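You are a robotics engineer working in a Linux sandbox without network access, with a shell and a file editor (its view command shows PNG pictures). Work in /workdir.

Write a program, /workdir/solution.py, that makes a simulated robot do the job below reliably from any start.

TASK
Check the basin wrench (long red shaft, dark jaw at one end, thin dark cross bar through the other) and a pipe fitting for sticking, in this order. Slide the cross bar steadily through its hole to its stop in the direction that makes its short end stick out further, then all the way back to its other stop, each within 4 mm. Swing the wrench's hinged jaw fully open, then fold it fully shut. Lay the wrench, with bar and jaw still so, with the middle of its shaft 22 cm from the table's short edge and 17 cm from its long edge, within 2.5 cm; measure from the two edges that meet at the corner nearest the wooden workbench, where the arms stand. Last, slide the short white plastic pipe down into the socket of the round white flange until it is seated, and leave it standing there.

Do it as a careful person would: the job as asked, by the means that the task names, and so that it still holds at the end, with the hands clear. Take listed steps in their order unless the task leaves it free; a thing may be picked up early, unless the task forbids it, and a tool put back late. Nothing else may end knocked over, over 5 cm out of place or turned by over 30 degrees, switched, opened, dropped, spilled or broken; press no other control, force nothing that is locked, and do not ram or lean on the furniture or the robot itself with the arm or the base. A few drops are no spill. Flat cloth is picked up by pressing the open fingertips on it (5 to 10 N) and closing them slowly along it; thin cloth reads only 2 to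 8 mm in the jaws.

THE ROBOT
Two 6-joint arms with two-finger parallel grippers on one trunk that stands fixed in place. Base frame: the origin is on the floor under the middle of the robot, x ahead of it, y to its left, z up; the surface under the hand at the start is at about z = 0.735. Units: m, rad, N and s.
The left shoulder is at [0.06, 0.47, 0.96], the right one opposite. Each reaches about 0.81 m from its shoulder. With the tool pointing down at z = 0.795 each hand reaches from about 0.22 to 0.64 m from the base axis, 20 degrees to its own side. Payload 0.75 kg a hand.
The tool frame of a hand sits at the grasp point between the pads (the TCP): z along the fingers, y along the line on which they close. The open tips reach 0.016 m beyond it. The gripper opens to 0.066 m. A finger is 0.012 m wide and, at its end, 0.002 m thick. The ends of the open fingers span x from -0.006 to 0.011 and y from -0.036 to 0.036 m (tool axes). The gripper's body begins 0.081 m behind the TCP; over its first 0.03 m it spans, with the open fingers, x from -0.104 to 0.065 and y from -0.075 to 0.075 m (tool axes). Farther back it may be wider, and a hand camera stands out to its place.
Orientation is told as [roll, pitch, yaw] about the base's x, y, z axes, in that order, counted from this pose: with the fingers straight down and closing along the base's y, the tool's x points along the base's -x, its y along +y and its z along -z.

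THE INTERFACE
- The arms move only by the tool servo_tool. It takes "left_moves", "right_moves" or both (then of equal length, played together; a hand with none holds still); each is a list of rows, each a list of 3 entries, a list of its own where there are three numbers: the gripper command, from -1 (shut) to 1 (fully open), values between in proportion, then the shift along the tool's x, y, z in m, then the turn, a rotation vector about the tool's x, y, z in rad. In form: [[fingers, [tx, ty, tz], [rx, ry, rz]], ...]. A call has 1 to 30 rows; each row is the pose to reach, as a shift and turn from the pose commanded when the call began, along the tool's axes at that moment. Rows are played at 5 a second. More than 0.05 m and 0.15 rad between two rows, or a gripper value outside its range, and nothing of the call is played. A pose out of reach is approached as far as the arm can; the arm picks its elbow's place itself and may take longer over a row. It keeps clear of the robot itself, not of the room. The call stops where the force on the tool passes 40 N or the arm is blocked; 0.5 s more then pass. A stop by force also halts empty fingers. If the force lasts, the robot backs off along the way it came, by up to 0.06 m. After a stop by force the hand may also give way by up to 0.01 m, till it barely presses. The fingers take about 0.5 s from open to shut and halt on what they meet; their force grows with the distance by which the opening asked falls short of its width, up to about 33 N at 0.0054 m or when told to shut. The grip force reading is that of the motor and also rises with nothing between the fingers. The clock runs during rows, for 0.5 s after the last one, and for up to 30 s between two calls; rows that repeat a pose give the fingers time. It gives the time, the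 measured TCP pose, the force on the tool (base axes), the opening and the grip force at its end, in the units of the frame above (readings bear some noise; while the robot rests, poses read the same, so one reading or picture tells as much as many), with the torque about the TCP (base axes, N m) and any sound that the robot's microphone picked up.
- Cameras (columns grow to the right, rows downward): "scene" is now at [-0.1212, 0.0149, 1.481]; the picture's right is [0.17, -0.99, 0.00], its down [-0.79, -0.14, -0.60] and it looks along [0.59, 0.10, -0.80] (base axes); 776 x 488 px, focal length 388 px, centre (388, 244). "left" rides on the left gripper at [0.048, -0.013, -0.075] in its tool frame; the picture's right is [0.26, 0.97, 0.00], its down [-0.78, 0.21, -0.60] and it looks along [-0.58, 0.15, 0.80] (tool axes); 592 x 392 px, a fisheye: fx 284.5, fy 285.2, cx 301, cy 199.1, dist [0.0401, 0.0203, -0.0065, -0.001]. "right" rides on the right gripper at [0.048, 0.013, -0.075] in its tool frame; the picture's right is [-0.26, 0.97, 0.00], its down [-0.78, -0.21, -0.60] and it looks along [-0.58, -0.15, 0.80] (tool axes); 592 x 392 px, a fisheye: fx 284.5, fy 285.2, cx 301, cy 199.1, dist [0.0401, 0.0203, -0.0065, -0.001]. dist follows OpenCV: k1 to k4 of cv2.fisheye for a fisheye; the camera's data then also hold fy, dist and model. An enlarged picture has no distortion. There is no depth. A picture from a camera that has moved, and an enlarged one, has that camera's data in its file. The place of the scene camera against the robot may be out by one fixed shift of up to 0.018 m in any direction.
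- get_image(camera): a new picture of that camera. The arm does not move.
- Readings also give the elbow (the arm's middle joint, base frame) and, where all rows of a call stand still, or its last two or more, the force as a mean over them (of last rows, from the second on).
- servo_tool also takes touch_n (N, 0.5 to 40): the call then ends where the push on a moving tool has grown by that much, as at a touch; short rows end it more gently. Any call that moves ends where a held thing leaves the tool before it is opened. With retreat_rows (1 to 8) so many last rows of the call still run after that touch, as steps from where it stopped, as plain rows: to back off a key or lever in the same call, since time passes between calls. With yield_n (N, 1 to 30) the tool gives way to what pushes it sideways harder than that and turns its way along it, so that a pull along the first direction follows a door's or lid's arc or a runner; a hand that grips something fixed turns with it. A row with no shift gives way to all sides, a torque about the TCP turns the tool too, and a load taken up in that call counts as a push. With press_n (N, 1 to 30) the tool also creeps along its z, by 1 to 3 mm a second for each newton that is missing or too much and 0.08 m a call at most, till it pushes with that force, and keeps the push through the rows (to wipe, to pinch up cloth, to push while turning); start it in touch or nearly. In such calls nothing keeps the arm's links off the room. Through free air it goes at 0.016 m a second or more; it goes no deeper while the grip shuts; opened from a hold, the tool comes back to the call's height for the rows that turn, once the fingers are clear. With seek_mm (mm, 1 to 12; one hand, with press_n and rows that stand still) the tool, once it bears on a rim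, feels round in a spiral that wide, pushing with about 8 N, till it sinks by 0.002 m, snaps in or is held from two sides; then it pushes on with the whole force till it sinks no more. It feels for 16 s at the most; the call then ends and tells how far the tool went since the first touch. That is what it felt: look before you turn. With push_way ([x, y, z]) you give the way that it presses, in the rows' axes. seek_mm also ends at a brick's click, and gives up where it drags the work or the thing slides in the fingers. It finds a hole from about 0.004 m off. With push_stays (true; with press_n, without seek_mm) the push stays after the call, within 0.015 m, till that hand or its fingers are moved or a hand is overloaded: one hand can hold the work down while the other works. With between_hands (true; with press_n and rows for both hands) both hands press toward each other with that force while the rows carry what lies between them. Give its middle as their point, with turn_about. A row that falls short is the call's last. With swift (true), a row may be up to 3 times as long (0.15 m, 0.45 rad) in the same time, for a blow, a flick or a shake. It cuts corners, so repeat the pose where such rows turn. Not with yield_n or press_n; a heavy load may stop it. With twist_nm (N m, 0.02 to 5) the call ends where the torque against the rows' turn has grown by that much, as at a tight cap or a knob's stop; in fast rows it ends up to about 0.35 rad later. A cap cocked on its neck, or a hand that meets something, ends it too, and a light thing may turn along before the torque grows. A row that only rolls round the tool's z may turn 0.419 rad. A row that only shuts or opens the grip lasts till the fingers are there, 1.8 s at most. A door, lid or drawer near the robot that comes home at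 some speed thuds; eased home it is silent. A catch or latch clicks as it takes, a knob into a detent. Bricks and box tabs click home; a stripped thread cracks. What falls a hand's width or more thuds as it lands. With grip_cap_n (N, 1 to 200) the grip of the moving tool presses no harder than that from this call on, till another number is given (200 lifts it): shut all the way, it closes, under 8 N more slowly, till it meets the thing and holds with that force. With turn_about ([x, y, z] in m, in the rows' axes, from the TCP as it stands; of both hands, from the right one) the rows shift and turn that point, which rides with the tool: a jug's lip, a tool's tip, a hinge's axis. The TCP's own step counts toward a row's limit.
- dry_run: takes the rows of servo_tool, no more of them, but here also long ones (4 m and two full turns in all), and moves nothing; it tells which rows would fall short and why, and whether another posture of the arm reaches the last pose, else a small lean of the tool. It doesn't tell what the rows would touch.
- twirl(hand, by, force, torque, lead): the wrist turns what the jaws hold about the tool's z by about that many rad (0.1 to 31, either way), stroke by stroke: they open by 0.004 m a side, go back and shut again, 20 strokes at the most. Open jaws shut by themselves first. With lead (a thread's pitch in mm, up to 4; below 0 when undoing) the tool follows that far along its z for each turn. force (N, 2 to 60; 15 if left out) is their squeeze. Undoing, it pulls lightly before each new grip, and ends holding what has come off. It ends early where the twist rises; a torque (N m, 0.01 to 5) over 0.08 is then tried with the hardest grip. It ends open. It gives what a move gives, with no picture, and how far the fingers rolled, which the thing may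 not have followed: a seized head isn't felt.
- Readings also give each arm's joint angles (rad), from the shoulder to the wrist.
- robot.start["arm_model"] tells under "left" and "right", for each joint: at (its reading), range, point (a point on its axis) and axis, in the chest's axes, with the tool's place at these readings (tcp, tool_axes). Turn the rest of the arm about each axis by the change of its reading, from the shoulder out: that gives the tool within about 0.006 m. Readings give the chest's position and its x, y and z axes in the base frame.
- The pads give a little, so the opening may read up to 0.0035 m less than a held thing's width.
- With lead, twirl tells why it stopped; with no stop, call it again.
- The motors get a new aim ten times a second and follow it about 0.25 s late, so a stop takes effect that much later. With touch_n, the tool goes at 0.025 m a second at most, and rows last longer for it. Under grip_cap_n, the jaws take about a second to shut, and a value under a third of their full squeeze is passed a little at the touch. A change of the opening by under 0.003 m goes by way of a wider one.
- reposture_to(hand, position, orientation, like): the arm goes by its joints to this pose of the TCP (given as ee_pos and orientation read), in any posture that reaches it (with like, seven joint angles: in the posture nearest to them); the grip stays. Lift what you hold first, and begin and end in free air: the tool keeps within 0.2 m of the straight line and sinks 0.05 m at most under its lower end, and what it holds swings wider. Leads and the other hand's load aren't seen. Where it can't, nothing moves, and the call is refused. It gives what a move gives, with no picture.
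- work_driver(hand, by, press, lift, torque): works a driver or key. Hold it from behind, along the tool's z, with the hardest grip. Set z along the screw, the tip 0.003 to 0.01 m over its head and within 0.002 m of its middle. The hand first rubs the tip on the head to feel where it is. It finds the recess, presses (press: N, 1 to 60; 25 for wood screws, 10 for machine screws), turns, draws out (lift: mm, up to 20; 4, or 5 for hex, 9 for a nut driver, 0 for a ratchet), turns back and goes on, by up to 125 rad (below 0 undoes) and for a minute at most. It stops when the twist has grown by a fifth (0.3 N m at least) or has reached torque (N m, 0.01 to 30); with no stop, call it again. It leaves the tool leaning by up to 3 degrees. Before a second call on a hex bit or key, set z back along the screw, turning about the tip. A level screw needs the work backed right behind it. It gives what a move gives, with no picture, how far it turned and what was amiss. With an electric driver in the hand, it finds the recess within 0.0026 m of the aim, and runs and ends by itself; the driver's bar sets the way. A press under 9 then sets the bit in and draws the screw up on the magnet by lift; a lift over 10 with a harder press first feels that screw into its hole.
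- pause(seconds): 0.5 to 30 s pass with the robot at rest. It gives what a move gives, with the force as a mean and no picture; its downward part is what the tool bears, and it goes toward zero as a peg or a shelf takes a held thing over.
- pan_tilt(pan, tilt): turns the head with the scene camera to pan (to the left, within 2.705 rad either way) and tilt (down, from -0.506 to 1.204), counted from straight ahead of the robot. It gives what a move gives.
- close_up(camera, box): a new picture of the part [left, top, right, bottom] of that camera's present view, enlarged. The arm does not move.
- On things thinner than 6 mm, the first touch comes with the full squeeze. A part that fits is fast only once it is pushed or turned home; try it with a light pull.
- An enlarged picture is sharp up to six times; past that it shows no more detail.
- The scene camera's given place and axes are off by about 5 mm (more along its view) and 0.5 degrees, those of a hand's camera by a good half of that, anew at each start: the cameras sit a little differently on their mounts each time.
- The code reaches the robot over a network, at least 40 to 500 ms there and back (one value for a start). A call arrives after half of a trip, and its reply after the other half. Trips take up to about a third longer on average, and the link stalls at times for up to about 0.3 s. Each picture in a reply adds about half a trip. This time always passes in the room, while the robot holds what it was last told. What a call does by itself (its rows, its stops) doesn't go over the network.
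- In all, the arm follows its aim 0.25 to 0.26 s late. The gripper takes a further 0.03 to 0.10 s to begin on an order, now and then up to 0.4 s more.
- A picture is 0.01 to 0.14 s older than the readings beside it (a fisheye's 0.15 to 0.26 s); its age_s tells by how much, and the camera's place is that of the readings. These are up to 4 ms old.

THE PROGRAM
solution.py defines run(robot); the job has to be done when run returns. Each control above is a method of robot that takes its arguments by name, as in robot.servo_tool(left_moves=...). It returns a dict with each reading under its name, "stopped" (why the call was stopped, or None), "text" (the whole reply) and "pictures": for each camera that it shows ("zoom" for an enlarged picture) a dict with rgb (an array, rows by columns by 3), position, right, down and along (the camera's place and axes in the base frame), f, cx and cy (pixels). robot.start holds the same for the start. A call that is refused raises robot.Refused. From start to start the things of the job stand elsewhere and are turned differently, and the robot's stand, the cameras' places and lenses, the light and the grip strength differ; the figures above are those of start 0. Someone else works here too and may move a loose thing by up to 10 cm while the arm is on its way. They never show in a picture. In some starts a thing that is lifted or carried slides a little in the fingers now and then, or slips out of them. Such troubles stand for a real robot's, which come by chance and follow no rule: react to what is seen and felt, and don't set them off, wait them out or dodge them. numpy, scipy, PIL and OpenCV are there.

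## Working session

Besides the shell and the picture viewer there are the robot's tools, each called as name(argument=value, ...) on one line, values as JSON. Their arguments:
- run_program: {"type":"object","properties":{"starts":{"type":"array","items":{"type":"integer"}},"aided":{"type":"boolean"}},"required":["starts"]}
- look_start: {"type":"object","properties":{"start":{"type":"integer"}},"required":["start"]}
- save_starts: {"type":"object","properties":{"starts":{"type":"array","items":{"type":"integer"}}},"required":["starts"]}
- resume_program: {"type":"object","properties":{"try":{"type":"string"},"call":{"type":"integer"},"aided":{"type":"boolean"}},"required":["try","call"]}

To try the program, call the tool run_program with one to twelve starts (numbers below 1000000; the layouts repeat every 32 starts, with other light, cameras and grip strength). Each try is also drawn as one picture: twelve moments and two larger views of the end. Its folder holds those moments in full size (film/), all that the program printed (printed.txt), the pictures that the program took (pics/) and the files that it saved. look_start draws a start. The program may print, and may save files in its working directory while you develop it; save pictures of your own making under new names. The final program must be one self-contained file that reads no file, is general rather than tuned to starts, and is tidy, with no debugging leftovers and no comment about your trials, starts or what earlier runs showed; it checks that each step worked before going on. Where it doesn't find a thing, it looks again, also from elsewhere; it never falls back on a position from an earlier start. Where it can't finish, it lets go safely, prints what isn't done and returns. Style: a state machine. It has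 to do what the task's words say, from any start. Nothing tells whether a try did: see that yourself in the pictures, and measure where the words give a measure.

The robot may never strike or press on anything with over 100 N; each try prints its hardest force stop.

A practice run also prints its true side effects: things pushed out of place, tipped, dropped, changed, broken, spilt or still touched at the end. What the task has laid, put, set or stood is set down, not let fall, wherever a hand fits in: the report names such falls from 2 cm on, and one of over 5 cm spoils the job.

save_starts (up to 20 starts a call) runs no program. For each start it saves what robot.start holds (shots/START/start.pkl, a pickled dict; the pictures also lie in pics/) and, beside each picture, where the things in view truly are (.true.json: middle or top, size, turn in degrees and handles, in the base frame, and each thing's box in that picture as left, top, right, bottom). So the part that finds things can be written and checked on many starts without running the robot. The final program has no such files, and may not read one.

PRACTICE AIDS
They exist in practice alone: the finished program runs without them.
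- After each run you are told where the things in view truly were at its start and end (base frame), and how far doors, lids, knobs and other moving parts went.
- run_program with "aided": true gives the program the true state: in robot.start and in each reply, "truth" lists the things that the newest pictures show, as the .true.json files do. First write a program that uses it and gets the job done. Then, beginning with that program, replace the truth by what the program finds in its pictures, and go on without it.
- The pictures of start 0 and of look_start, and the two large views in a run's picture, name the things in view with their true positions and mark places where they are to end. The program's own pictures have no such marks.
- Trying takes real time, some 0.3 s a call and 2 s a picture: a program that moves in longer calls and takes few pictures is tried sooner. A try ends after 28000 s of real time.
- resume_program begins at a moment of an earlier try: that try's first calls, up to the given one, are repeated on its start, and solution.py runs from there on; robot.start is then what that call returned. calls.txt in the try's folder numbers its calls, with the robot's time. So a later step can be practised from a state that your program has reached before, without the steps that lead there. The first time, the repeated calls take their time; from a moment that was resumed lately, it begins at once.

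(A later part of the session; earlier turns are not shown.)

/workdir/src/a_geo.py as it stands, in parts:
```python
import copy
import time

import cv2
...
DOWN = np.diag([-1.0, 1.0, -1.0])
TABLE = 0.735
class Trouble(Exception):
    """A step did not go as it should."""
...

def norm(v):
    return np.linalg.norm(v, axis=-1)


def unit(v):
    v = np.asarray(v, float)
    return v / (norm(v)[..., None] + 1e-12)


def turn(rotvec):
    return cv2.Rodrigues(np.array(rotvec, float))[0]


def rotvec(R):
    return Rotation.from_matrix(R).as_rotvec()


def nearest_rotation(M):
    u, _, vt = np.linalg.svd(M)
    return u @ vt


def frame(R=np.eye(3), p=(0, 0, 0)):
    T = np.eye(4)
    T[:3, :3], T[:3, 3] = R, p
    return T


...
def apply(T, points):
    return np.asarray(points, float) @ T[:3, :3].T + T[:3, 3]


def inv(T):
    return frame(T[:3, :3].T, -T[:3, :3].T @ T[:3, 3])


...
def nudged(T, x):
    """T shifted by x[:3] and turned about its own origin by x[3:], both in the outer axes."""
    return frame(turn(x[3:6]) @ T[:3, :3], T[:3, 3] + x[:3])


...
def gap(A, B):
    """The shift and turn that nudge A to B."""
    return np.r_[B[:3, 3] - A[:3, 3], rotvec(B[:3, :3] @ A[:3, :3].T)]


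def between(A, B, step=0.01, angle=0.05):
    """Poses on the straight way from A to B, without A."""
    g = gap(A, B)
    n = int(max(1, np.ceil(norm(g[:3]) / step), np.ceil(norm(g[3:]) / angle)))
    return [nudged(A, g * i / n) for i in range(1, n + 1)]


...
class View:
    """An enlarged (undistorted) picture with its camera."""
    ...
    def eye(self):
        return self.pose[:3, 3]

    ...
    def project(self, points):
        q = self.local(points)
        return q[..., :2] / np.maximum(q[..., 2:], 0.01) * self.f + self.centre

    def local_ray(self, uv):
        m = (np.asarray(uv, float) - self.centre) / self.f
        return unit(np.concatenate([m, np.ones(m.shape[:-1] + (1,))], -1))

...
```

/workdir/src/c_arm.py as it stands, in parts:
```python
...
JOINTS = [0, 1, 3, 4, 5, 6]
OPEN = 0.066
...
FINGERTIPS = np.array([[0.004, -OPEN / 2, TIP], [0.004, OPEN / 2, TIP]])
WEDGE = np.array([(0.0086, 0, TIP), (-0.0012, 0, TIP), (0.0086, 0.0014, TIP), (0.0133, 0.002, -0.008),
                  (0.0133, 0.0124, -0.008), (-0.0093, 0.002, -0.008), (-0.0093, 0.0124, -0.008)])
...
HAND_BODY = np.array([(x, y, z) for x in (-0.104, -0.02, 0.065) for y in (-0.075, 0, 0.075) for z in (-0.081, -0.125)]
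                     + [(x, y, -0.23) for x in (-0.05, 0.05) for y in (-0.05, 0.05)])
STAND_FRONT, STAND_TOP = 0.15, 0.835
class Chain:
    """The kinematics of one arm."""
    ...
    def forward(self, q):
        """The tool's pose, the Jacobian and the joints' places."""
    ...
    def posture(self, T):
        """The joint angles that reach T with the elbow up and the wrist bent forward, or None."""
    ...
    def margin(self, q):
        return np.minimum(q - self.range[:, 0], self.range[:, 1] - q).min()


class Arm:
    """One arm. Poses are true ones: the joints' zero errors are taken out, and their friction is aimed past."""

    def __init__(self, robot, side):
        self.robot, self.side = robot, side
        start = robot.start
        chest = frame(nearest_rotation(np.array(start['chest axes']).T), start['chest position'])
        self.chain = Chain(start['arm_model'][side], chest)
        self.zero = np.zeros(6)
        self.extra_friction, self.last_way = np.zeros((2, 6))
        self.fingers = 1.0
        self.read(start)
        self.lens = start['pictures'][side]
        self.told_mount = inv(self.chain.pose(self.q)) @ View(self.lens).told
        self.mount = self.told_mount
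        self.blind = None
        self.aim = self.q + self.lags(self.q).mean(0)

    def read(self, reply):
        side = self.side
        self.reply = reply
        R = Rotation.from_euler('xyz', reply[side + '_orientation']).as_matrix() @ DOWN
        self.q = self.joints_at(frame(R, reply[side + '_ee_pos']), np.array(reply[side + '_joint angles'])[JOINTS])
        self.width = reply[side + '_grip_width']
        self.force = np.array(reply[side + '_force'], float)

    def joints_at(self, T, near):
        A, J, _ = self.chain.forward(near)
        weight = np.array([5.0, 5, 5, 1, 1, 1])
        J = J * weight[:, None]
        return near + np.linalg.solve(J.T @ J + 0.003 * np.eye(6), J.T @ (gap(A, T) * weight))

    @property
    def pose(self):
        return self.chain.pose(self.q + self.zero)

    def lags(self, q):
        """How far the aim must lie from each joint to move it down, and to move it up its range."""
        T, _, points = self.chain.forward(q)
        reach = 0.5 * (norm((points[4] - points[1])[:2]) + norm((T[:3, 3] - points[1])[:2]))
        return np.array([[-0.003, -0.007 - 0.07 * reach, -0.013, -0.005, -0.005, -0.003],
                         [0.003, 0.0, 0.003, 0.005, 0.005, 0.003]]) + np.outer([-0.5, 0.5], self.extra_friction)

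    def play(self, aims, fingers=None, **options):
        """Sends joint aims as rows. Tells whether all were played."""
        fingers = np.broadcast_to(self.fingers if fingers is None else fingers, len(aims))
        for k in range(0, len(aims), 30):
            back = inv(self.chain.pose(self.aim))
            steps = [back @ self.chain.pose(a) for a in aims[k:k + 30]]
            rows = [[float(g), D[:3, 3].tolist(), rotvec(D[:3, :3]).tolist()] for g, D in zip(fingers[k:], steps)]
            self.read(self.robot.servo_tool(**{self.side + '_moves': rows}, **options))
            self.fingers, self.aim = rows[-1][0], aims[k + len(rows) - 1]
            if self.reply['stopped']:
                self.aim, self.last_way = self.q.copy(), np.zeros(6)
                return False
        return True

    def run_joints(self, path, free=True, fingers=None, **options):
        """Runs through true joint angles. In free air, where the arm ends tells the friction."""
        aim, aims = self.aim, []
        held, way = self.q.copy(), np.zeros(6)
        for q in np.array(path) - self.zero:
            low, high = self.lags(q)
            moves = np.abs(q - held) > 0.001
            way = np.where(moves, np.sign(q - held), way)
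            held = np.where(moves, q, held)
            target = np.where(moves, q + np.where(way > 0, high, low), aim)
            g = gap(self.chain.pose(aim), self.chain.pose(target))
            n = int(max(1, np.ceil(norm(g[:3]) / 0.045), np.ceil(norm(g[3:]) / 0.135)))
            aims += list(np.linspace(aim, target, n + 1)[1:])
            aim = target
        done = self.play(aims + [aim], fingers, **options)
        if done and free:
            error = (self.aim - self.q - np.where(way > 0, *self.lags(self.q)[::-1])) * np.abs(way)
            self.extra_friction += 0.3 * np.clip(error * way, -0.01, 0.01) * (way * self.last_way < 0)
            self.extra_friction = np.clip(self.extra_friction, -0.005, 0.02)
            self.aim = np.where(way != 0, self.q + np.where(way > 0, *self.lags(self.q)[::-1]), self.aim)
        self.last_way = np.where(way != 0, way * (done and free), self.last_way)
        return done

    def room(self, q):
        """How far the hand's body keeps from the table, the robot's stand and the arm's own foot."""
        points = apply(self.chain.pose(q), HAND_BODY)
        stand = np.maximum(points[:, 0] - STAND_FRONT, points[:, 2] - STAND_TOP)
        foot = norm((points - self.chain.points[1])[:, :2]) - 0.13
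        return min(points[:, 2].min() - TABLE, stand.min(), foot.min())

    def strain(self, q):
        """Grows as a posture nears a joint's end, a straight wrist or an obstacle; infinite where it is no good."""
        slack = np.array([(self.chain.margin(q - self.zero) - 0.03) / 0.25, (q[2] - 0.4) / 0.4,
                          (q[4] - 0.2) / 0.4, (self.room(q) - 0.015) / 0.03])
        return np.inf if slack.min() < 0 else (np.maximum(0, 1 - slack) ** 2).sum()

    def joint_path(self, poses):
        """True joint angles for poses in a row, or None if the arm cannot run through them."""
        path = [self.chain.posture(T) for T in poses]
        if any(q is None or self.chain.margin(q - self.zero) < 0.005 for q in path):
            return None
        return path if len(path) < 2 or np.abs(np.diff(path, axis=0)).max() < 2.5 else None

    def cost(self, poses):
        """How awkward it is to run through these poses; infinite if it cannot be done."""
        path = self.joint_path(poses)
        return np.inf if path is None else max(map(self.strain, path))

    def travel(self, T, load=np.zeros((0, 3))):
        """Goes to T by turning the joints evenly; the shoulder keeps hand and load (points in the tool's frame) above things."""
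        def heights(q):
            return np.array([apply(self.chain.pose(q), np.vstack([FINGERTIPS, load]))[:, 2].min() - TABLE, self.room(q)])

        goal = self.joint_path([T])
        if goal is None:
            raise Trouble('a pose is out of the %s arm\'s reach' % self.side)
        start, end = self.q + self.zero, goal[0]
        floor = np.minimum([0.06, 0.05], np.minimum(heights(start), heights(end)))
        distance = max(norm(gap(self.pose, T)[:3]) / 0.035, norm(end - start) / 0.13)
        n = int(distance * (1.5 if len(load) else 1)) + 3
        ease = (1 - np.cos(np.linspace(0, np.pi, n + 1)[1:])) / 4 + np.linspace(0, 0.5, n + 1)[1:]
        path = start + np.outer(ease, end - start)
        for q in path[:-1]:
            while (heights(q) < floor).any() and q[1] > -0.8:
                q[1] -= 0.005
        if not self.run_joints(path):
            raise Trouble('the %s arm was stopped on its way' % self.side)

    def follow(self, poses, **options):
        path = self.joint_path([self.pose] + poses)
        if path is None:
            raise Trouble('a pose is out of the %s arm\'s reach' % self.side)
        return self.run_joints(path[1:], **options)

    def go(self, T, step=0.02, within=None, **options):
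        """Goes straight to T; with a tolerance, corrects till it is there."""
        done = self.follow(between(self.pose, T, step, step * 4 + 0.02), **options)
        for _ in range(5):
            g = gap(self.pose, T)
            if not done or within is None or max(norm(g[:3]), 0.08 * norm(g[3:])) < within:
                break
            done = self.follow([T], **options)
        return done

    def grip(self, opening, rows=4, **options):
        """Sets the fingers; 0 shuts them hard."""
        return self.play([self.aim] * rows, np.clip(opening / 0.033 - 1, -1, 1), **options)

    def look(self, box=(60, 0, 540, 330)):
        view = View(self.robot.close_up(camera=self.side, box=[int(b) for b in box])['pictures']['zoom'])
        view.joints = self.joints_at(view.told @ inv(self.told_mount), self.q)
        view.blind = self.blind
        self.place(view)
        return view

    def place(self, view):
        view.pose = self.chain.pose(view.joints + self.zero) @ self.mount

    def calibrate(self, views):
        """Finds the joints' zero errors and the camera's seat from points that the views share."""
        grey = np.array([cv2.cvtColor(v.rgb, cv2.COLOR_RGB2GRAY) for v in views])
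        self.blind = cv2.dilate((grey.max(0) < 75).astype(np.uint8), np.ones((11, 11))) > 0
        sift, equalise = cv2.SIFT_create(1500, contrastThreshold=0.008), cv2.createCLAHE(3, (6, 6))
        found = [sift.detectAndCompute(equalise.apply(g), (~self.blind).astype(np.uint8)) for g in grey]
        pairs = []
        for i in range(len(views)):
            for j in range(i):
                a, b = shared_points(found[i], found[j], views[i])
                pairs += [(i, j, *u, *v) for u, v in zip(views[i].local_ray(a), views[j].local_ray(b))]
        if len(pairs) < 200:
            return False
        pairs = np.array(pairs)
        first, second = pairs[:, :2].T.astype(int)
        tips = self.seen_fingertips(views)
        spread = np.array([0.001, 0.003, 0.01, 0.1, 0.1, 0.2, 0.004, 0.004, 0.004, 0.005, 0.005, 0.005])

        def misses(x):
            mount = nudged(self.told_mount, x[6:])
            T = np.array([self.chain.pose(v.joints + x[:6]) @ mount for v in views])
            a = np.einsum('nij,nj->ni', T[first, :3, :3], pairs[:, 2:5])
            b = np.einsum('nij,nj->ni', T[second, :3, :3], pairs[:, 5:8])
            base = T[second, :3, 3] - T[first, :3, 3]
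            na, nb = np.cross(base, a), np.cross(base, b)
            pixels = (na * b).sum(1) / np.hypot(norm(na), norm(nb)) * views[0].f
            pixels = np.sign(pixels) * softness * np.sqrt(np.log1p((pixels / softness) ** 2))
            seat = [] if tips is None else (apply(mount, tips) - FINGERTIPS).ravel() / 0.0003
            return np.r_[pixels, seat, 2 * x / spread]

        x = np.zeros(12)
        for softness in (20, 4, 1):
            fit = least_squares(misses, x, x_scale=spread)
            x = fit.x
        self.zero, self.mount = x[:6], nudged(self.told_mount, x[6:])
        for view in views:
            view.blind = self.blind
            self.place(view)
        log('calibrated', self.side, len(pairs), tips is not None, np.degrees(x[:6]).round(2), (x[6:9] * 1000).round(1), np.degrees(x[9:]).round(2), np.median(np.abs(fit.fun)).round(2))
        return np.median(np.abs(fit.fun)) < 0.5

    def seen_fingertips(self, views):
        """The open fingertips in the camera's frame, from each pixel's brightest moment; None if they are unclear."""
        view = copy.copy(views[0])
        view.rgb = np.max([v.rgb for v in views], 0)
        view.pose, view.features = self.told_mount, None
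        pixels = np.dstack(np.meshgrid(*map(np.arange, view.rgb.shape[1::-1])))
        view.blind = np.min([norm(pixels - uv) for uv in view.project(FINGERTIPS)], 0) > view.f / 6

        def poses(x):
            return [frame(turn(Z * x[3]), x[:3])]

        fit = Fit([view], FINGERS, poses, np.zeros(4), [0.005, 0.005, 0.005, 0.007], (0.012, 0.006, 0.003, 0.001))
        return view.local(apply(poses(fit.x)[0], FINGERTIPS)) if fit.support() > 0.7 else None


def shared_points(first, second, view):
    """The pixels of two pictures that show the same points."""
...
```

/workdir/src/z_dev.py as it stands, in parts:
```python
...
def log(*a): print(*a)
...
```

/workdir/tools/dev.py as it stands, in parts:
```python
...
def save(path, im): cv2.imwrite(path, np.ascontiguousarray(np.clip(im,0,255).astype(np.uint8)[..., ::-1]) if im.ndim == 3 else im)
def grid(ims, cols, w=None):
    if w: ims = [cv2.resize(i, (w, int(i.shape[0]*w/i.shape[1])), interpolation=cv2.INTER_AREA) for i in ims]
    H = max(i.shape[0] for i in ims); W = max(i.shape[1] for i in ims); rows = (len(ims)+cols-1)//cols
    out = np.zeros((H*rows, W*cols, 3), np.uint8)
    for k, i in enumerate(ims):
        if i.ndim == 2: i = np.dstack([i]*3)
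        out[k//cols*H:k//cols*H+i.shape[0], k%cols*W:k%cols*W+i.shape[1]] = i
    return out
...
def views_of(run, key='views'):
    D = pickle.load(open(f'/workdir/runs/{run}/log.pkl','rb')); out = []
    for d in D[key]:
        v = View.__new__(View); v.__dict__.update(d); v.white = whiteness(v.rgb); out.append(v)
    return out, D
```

```bash
cd /workdir && cp -r src scratch/src_old && python3 - <<'E'
import re
s=open('src/c_arm.py').read()
a=s.index('class Arm:'); b=s.index('    def seen_fingertips')
new='''class Arm:
    """One arm. Poses are true ones: the joints' zero errors are taken out, and their friction is aimed past."""

    def __init__(self, robot, side):
        self.robot, self.side = robot, side
        start = robot.start
        chest = frame(nearest_rotation(np.array(start['chest axes']).T), start['chest position'])
        self.chain = Chain(start['arm_model'][side], chest)
        self.shoulder = self.chain.points[1]
        self.base, self.zero = np.eye(4), np.zeros(6)
        self.fingers = 1.0
        self.read(start)
        self.mount = self.told_mount = inv(self.chain.pose(self.q)) @ View(start['pictures'][side]).told
        self.blind = None
        self.aim = self.q + self.lags(self.q).mean(0)

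    def read(self, reply):
        side = self.side
        R = Rotation.from_euler('xyz', reply[side + '_orientation']).as_matrix() @ DOWN
        self.q = self.joints_at(frame(R, reply[side + '_ee_pos']), np.array(reply[side + '_joint angles'])[JOINTS])
        self.width = reply[side + '_grip_width']
        self.stopped = reply.get('stopped')

    def joints_at(self, T, near):
        A, J, _ = self.chain.forward(near)
        weight = np.array([5.0, 5, 5, 1, 1, 1])
        J = J * weight[:, None]
        return near + np.linalg.solve(J.T @ J + 0.003 * np.eye(6), J.T @ (gap(A, T) * weight))

    @property
    def pose(self):
        return self.base @ self.chain.pose(self.q + self.zero)

    def azimuth(self, point):
        return np.arctan2(point[1] - self.shoulder[1], point[0] - self.shoulder[0])

    def lags(self, q):
        """How far the aim must lie from each joint to move it down, and to move it up its range."""
        T, _, points = self.chain.forward(q)
        reach = 0.5 * (norm((points[4] - points[1])[:2]) + norm((T[:3, 3] - points[1])[:2]))
        return np.array([[-0.0025, -0.011 - 0.06 * reach, -0.0135, -0.0035, -0.0045, -0.0025],
                         [0.0025, 0.0, 0.003, 0.0035, 0.0045, 0.0025]])

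    def play(self, aims, fingers=None):
        """Sends joint aims as rows."""
        fingers = self.fingers if fingers is None else float(fingers)
        for k in range(0, len(aims), 30):
            back = inv(self.chain.pose(self.aim))
            steps = [back @ self.chain.pose(a) for a in aims[k:k + 30]]
            rows = [[fingers, D[:3, 3].tolist(), rotvec(D[:3, :3]).tolist()] for D in steps]
            self.read(self.robot.servo_tool(**{self.side + '_moves': rows}))
            self.fingers, self.aim = fingers, aims[k + len(rows) - 1]
            if self.stopped:
                self.aim = self.q.copy()
                raise Trouble('the %s arm was stopped: %s' % (self.side, self.stopped))

    def run_joints(self, path, free=True):
        """Runs through true joint angles. In free air, where the arm ends tells where its aim lies."""
        aim, aims = self.aim, []
        held, way = self.q.copy(), np.zeros(6)
        for q in np.array(path) - self.zero:
            low, high = self.lags(q)
            moves = np.abs(q - held) > 0.001
            way = np.where(moves, np.sign(q - held), way)
            held = np.where(moves, q, held)
            target = np.where(moves, q + np.where(way > 0, high, low), aim)
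            g = gap(self.chain.pose(aim), self.chain.pose(target))
            n = int(max(1, np.ceil(norm(g[:3]) / 0.045), np.ceil(norm(g[3:]) / 0.135)))
            aims += list(np.linspace(aim, target, n + 1)[1:])
            aim = target
        self.play(aims + [aim])
        if free:
            low, high = self.lags(self.q)
            self.aim = np.where(way != 0, self.q + np.where(way > 0, high, low), self.aim)

    def room(self, T):
        """How far the hand's body keeps from the robot's stand and the arm's own foot."""
        points = apply(T, HAND_BODY)
        stand = np.maximum(points[:, 0] - STAND_FRONT, points[:, 2] - STAND_TOP)
        return min(stand.min(), norm((points - self.shoulder)[:, :2]).min() - 0.13)

    def strain(self, q):
        """Grows as a posture nears a joint's end, a straight elbow or wrist, or the stand; infinite where it is no good."""
        slack = np.array([(self.chain.margin(q - self.zero) - 0.03) / 0.25, (q[2] - 0.8) / 0.55,
                          (q[4] - 0.2) / 0.35, (self.room(self.chain.pose(q)) - 0.012) / 0.03])
        return np.inf if slack.min() < 0 else (np.maximum(0, 1 - slack) ** 2).sum()

    def joint_path(self, poses):
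        """True joint angles for poses in a row, or None if the arm cannot run through them."""
        path, back = [], inv(self.base)
        for T in poses:
            q = self.chain.posture(back @ T)
            if q is None or self.chain.margin(q - self.zero) < 0.005 or (path and np.abs(q - path[-1]).max() > 2.0):
                return None
            path.append(q)
        return path

    def cost(self, poses):
        """How awkward it is to run through these poses; infinite if it cannot be done."""
        path = self.joint_path(poses)
        return np.inf if path is None else max(map(self.strain, path))

    def travel(self, T, height=0.06, load=np.zeros((0, 3))):
        """Goes to T by turning the joints evenly. On the way the shoulder lifts the hand and its load
        (points in the tool's frame) to a height above the table."""
        def clearance(q):
            pose = self.chain.pose(q)
            return np.array([apply(pose, np.vstack([FINGERTIPS, HAND_BODY, load]))[:, 2].min() - TABLE, self.room(pose)])

        goal = self.joint_path([T])
        if goal is None:
            raise Trouble('a pose is out of the %s arm\\'s reach' % self.side)
        start, end = self.q + self.zero, goal[0]
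        distance = max(norm(gap(self.pose, T)[:3]) / 0.033, norm(end - start) / 0.13)
        n = int(distance * (1.5 if len(load) else 1)) + 3
        ease = (1 - np.cos(np.linspace(0, np.pi, n + 1)[1:])) / 4 + np.linspace(0, 0.5, n + 1)[1:]
        path = start + np.outer(ease, end - start)
        first, last = clearance(start), clearance(end)
        for i, q in enumerate(path[:-1], 1):
            least = np.min([[height, 0.05], first + 0.025 * i, last + 0.025 * (n - i)], 0)
            while (clearance(q) < least).any() and q[1] > -0.8:
                q[1] -= 0.005
        self.run_joints(path)

    def follow(self, poses, free=True):
        path = self.joint_path([self.pose] + poses)
        if path is None:
            raise Trouble('a pose is out of the %s arm\\'s reach' % self.side)
        self.run_joints(path[1:], free)

    def go(self, T, step=0.015, within=None, free=True):
        """Goes straight to T; with a tolerance, corrects till it is there."""
        self.follow(between(self.pose, T, step, step * 4 + 0.02), free)
        for _ in range(4):
            g = gap(self.pose, T)
            if within is None or max(norm(g[:3]), 0.08 * norm(g[3:])) < within:
                break
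            self.follow([T])

    def grip(self, opening):
        """Sets the fingers; 0 shuts them hard."""
        self.play([self.aim] * 4, np.clip(2 * opening / OPEN - 1, -1, 1))

    def look(self, box=(60, 0, 540, 330)):
        view = View(self.robot.close_up(camera=self.side, box=list(box))['pictures']['zoom'])
        view.joints = self.joints_at(view.told @ inv(self.told_mount), self.q)
        self.place(view)
        view.blind = self.blind if self.fingers > 0.9 else self.finger_mask(view)
        return view

    def place(self, view):
        view.pose = self.base @ self.chain.pose(view.joints + self.zero) @ self.mount

    def finger_mask(self, view):
        mask = np.zeros(view.rgb.shape[:2], np.uint8)
        for side in (-1, 1):
            corners = apply(view.pose @ inv(self.mount), (WEDGE + Y * self.width / 2) * [1, side, 1])
            cv2.fillConvexPoly(mask, cv2.convexHull(view.project(corners).astype(np.int32)), 1)
        return cv2.dilate(mask, np.ones((25, 25))) > 0

    def viewpoint(self, target, distance, yaw=0.0, pitch=0.0, roll=0.0):
        """A good pose to look at a target from, near the one asked for, or None. The yaw counts from straight out."""
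        options = []
        for lean, short in itertools.product((0, -0.15, 0.15, -0.3, -0.45), (0, 0.05, 0.1)):
            out = turn(Z * self.azimuth(target))
            R = out @ turn(Y * lean) @ turn(Z * yaw) @ turn(Y * pitch) @ turn(X * roll) @ DOWN
            sight = self.mount[:3, 3] + self.mount[:3, :3] @ unit([0, -0.35, 1]) * distance
            T = frame(R, target - out @ X * short - R @ sight)
            if apply(T, np.vstack([FINGERTIPS, HAND_BODY]))[:, 2].min() > TABLE + 0.085:
                options.append((self.cost([T]) + 0.5 * abs(lean) + 3 * short, T))
        cost, T = min(options, key=first_of, default=(np.inf, None))
        return T if np.isfinite(cost) else None

    def calibrate(self, views):
        """Finds the joints' zero errors and the camera's seat from points that the views share. Tells whether it could."""
        grey = np.array([cv2.cvtColor(v.rgb, cv2.COLOR_RGB2GRAY) for v in views])
        dark = cv2.morphologyEx((grey.max(0) < 75).astype(np.uint8), cv2.MORPH_OPEN, np.ones((3, 3)))
        patches = cv2.connectedComponents(cv2.dilate(dark, np.ones((13, 13))))[1]
        self.blind = np.isin(patches, patches[-1]) & (patches > 0)
        sift, equalise = cv2.SIFT_create(1500, contrastThreshold=0.008), cv2.createCLAHE(3, (6, 6))
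        found = [sift.detectAndCompute(equalise.apply(g), (~self.blind).astype(np.uint8)) for g in grey]
        pairs = []
        for i, j in itertools.combinations(range(len(views)), 2):
            a, b = shared_points(found[i], found[j], views[i])
            pairs += [(i, j, *u, *v) for u, v in zip(views[i].local_ray(a), views[j].local_ray(b))]
        if len(pairs) < 200:
            return False
        pairs = np.array(pairs)
        first, second = pairs[:, :2].T.astype(int)
        tips = self.seen_fingertips(views)
        spread = np.array([0.001, 0.003, 0.01, 0.1, 0.1, 0.2, 0.004, 0.004, 0.004, 0.005, 0.005, 0.005])

        def misses(x):
            mount = nudged(self.told_mount, x[6:])
            T = np.array([self.chain.pose(v.joints + x[:6]) @ mount for v in views])
            a = np.einsum('nij,nj->ni', T[first, :3, :3], pairs[:, 2:5])
            b = np.einsum('nij,nj->ni', T[second, :3, :3], pairs[:, 5:8])
            stride = T[second, :3, 3] - T[first, :3, 3]
            na, nb = np.cross(stride, a), np.cross(stride, b)
            pixels = (na * b).sum(1) / np.hypot(norm(na), norm(nb)) * views[0].f
            pixels = np.sign(pixels) * softness * np.sqrt(np.log1p((pixels / softness) ** 2))
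            seat = [] if tips is None else (apply(mount, tips) - FINGERTIPS).ravel() / 0.0003
            return np.r_[pixels, seat, 2 * x / spread]

        x = np.zeros(12)
        for softness in (20, 4, 1):
            fit = least_squares(misses, x, x_scale=spread)
            x = fit.x
        log('calibrated', self.side, len(views), len(pairs), tips is not None, np.degrees(x[:6]).round(2), (x[6:9] * 1000).round(1), np.degrees(x[9:]).round(2), np.median(np.abs(fit.fun)).round(2))  # dev
        if tips is None or np.median(np.abs(fit.fun)) > 0.5:
            return False
        self.base, self.zero, self.mount = np.eye(4), x[:6], nudged(self.told_mount, x[6:])
        for view in views:
            view.blind = self.blind
            self.place(view)
        return True

'''
s=s[:a]+new+s[b:]
s=s.replace("""        pixels = np.dstack(np.meshgrid(*map(np.arange, view.rgb.shape[1::-1])))
        view.blind = np.min([norm(pixels - uv)""","""        view.blind = np.min([norm(view.pixels() - uv)""")
open('src/c_arm.py','w').write(s)
s=open('src/a_geo.py').read()
s=s.replace("import copy\nimport time\n","import collections\nimport copy\nimport itertools\nimport time  # dev\n")
s=s.replace("def norm(v):","def first_of(row):\n    return row[0]\n\n\ndef norm(v):")
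open('src/a_geo.py','w').write(s)
E
python3 - <<'E'
import sys; sys.path.insert(0,'/workdir/tools')
from dev import *
ims=[]
for s in (33,37,60,50,54,42):
    V,D=views_of(f'018_start{s}')
    grey = np.array([cv2.cvtColor(v.rgb, cv2.COLOR_RGB2GRAY) for v in V[:7]])
    dark = cv2.morphologyEx((grey.max(0) < 75).astype(np.uint8), cv2.MORPH_OPEN, np.ones((3, 3)))
    patches = cv2.connectedComponents(cv2.dilate(dark, np.ones((13, 13))))[1]
    blind = np.isin(patches, patches[-1]) & (patches > 0)
    o=V[-1].rgb.copy(); o[blind]=o[blind]*0.5+np.array([0,0,127]); ims.append(o)
save('/workdir/scratch/a.png', grid(ims,3,450))
E
```

```text
(no output)
```

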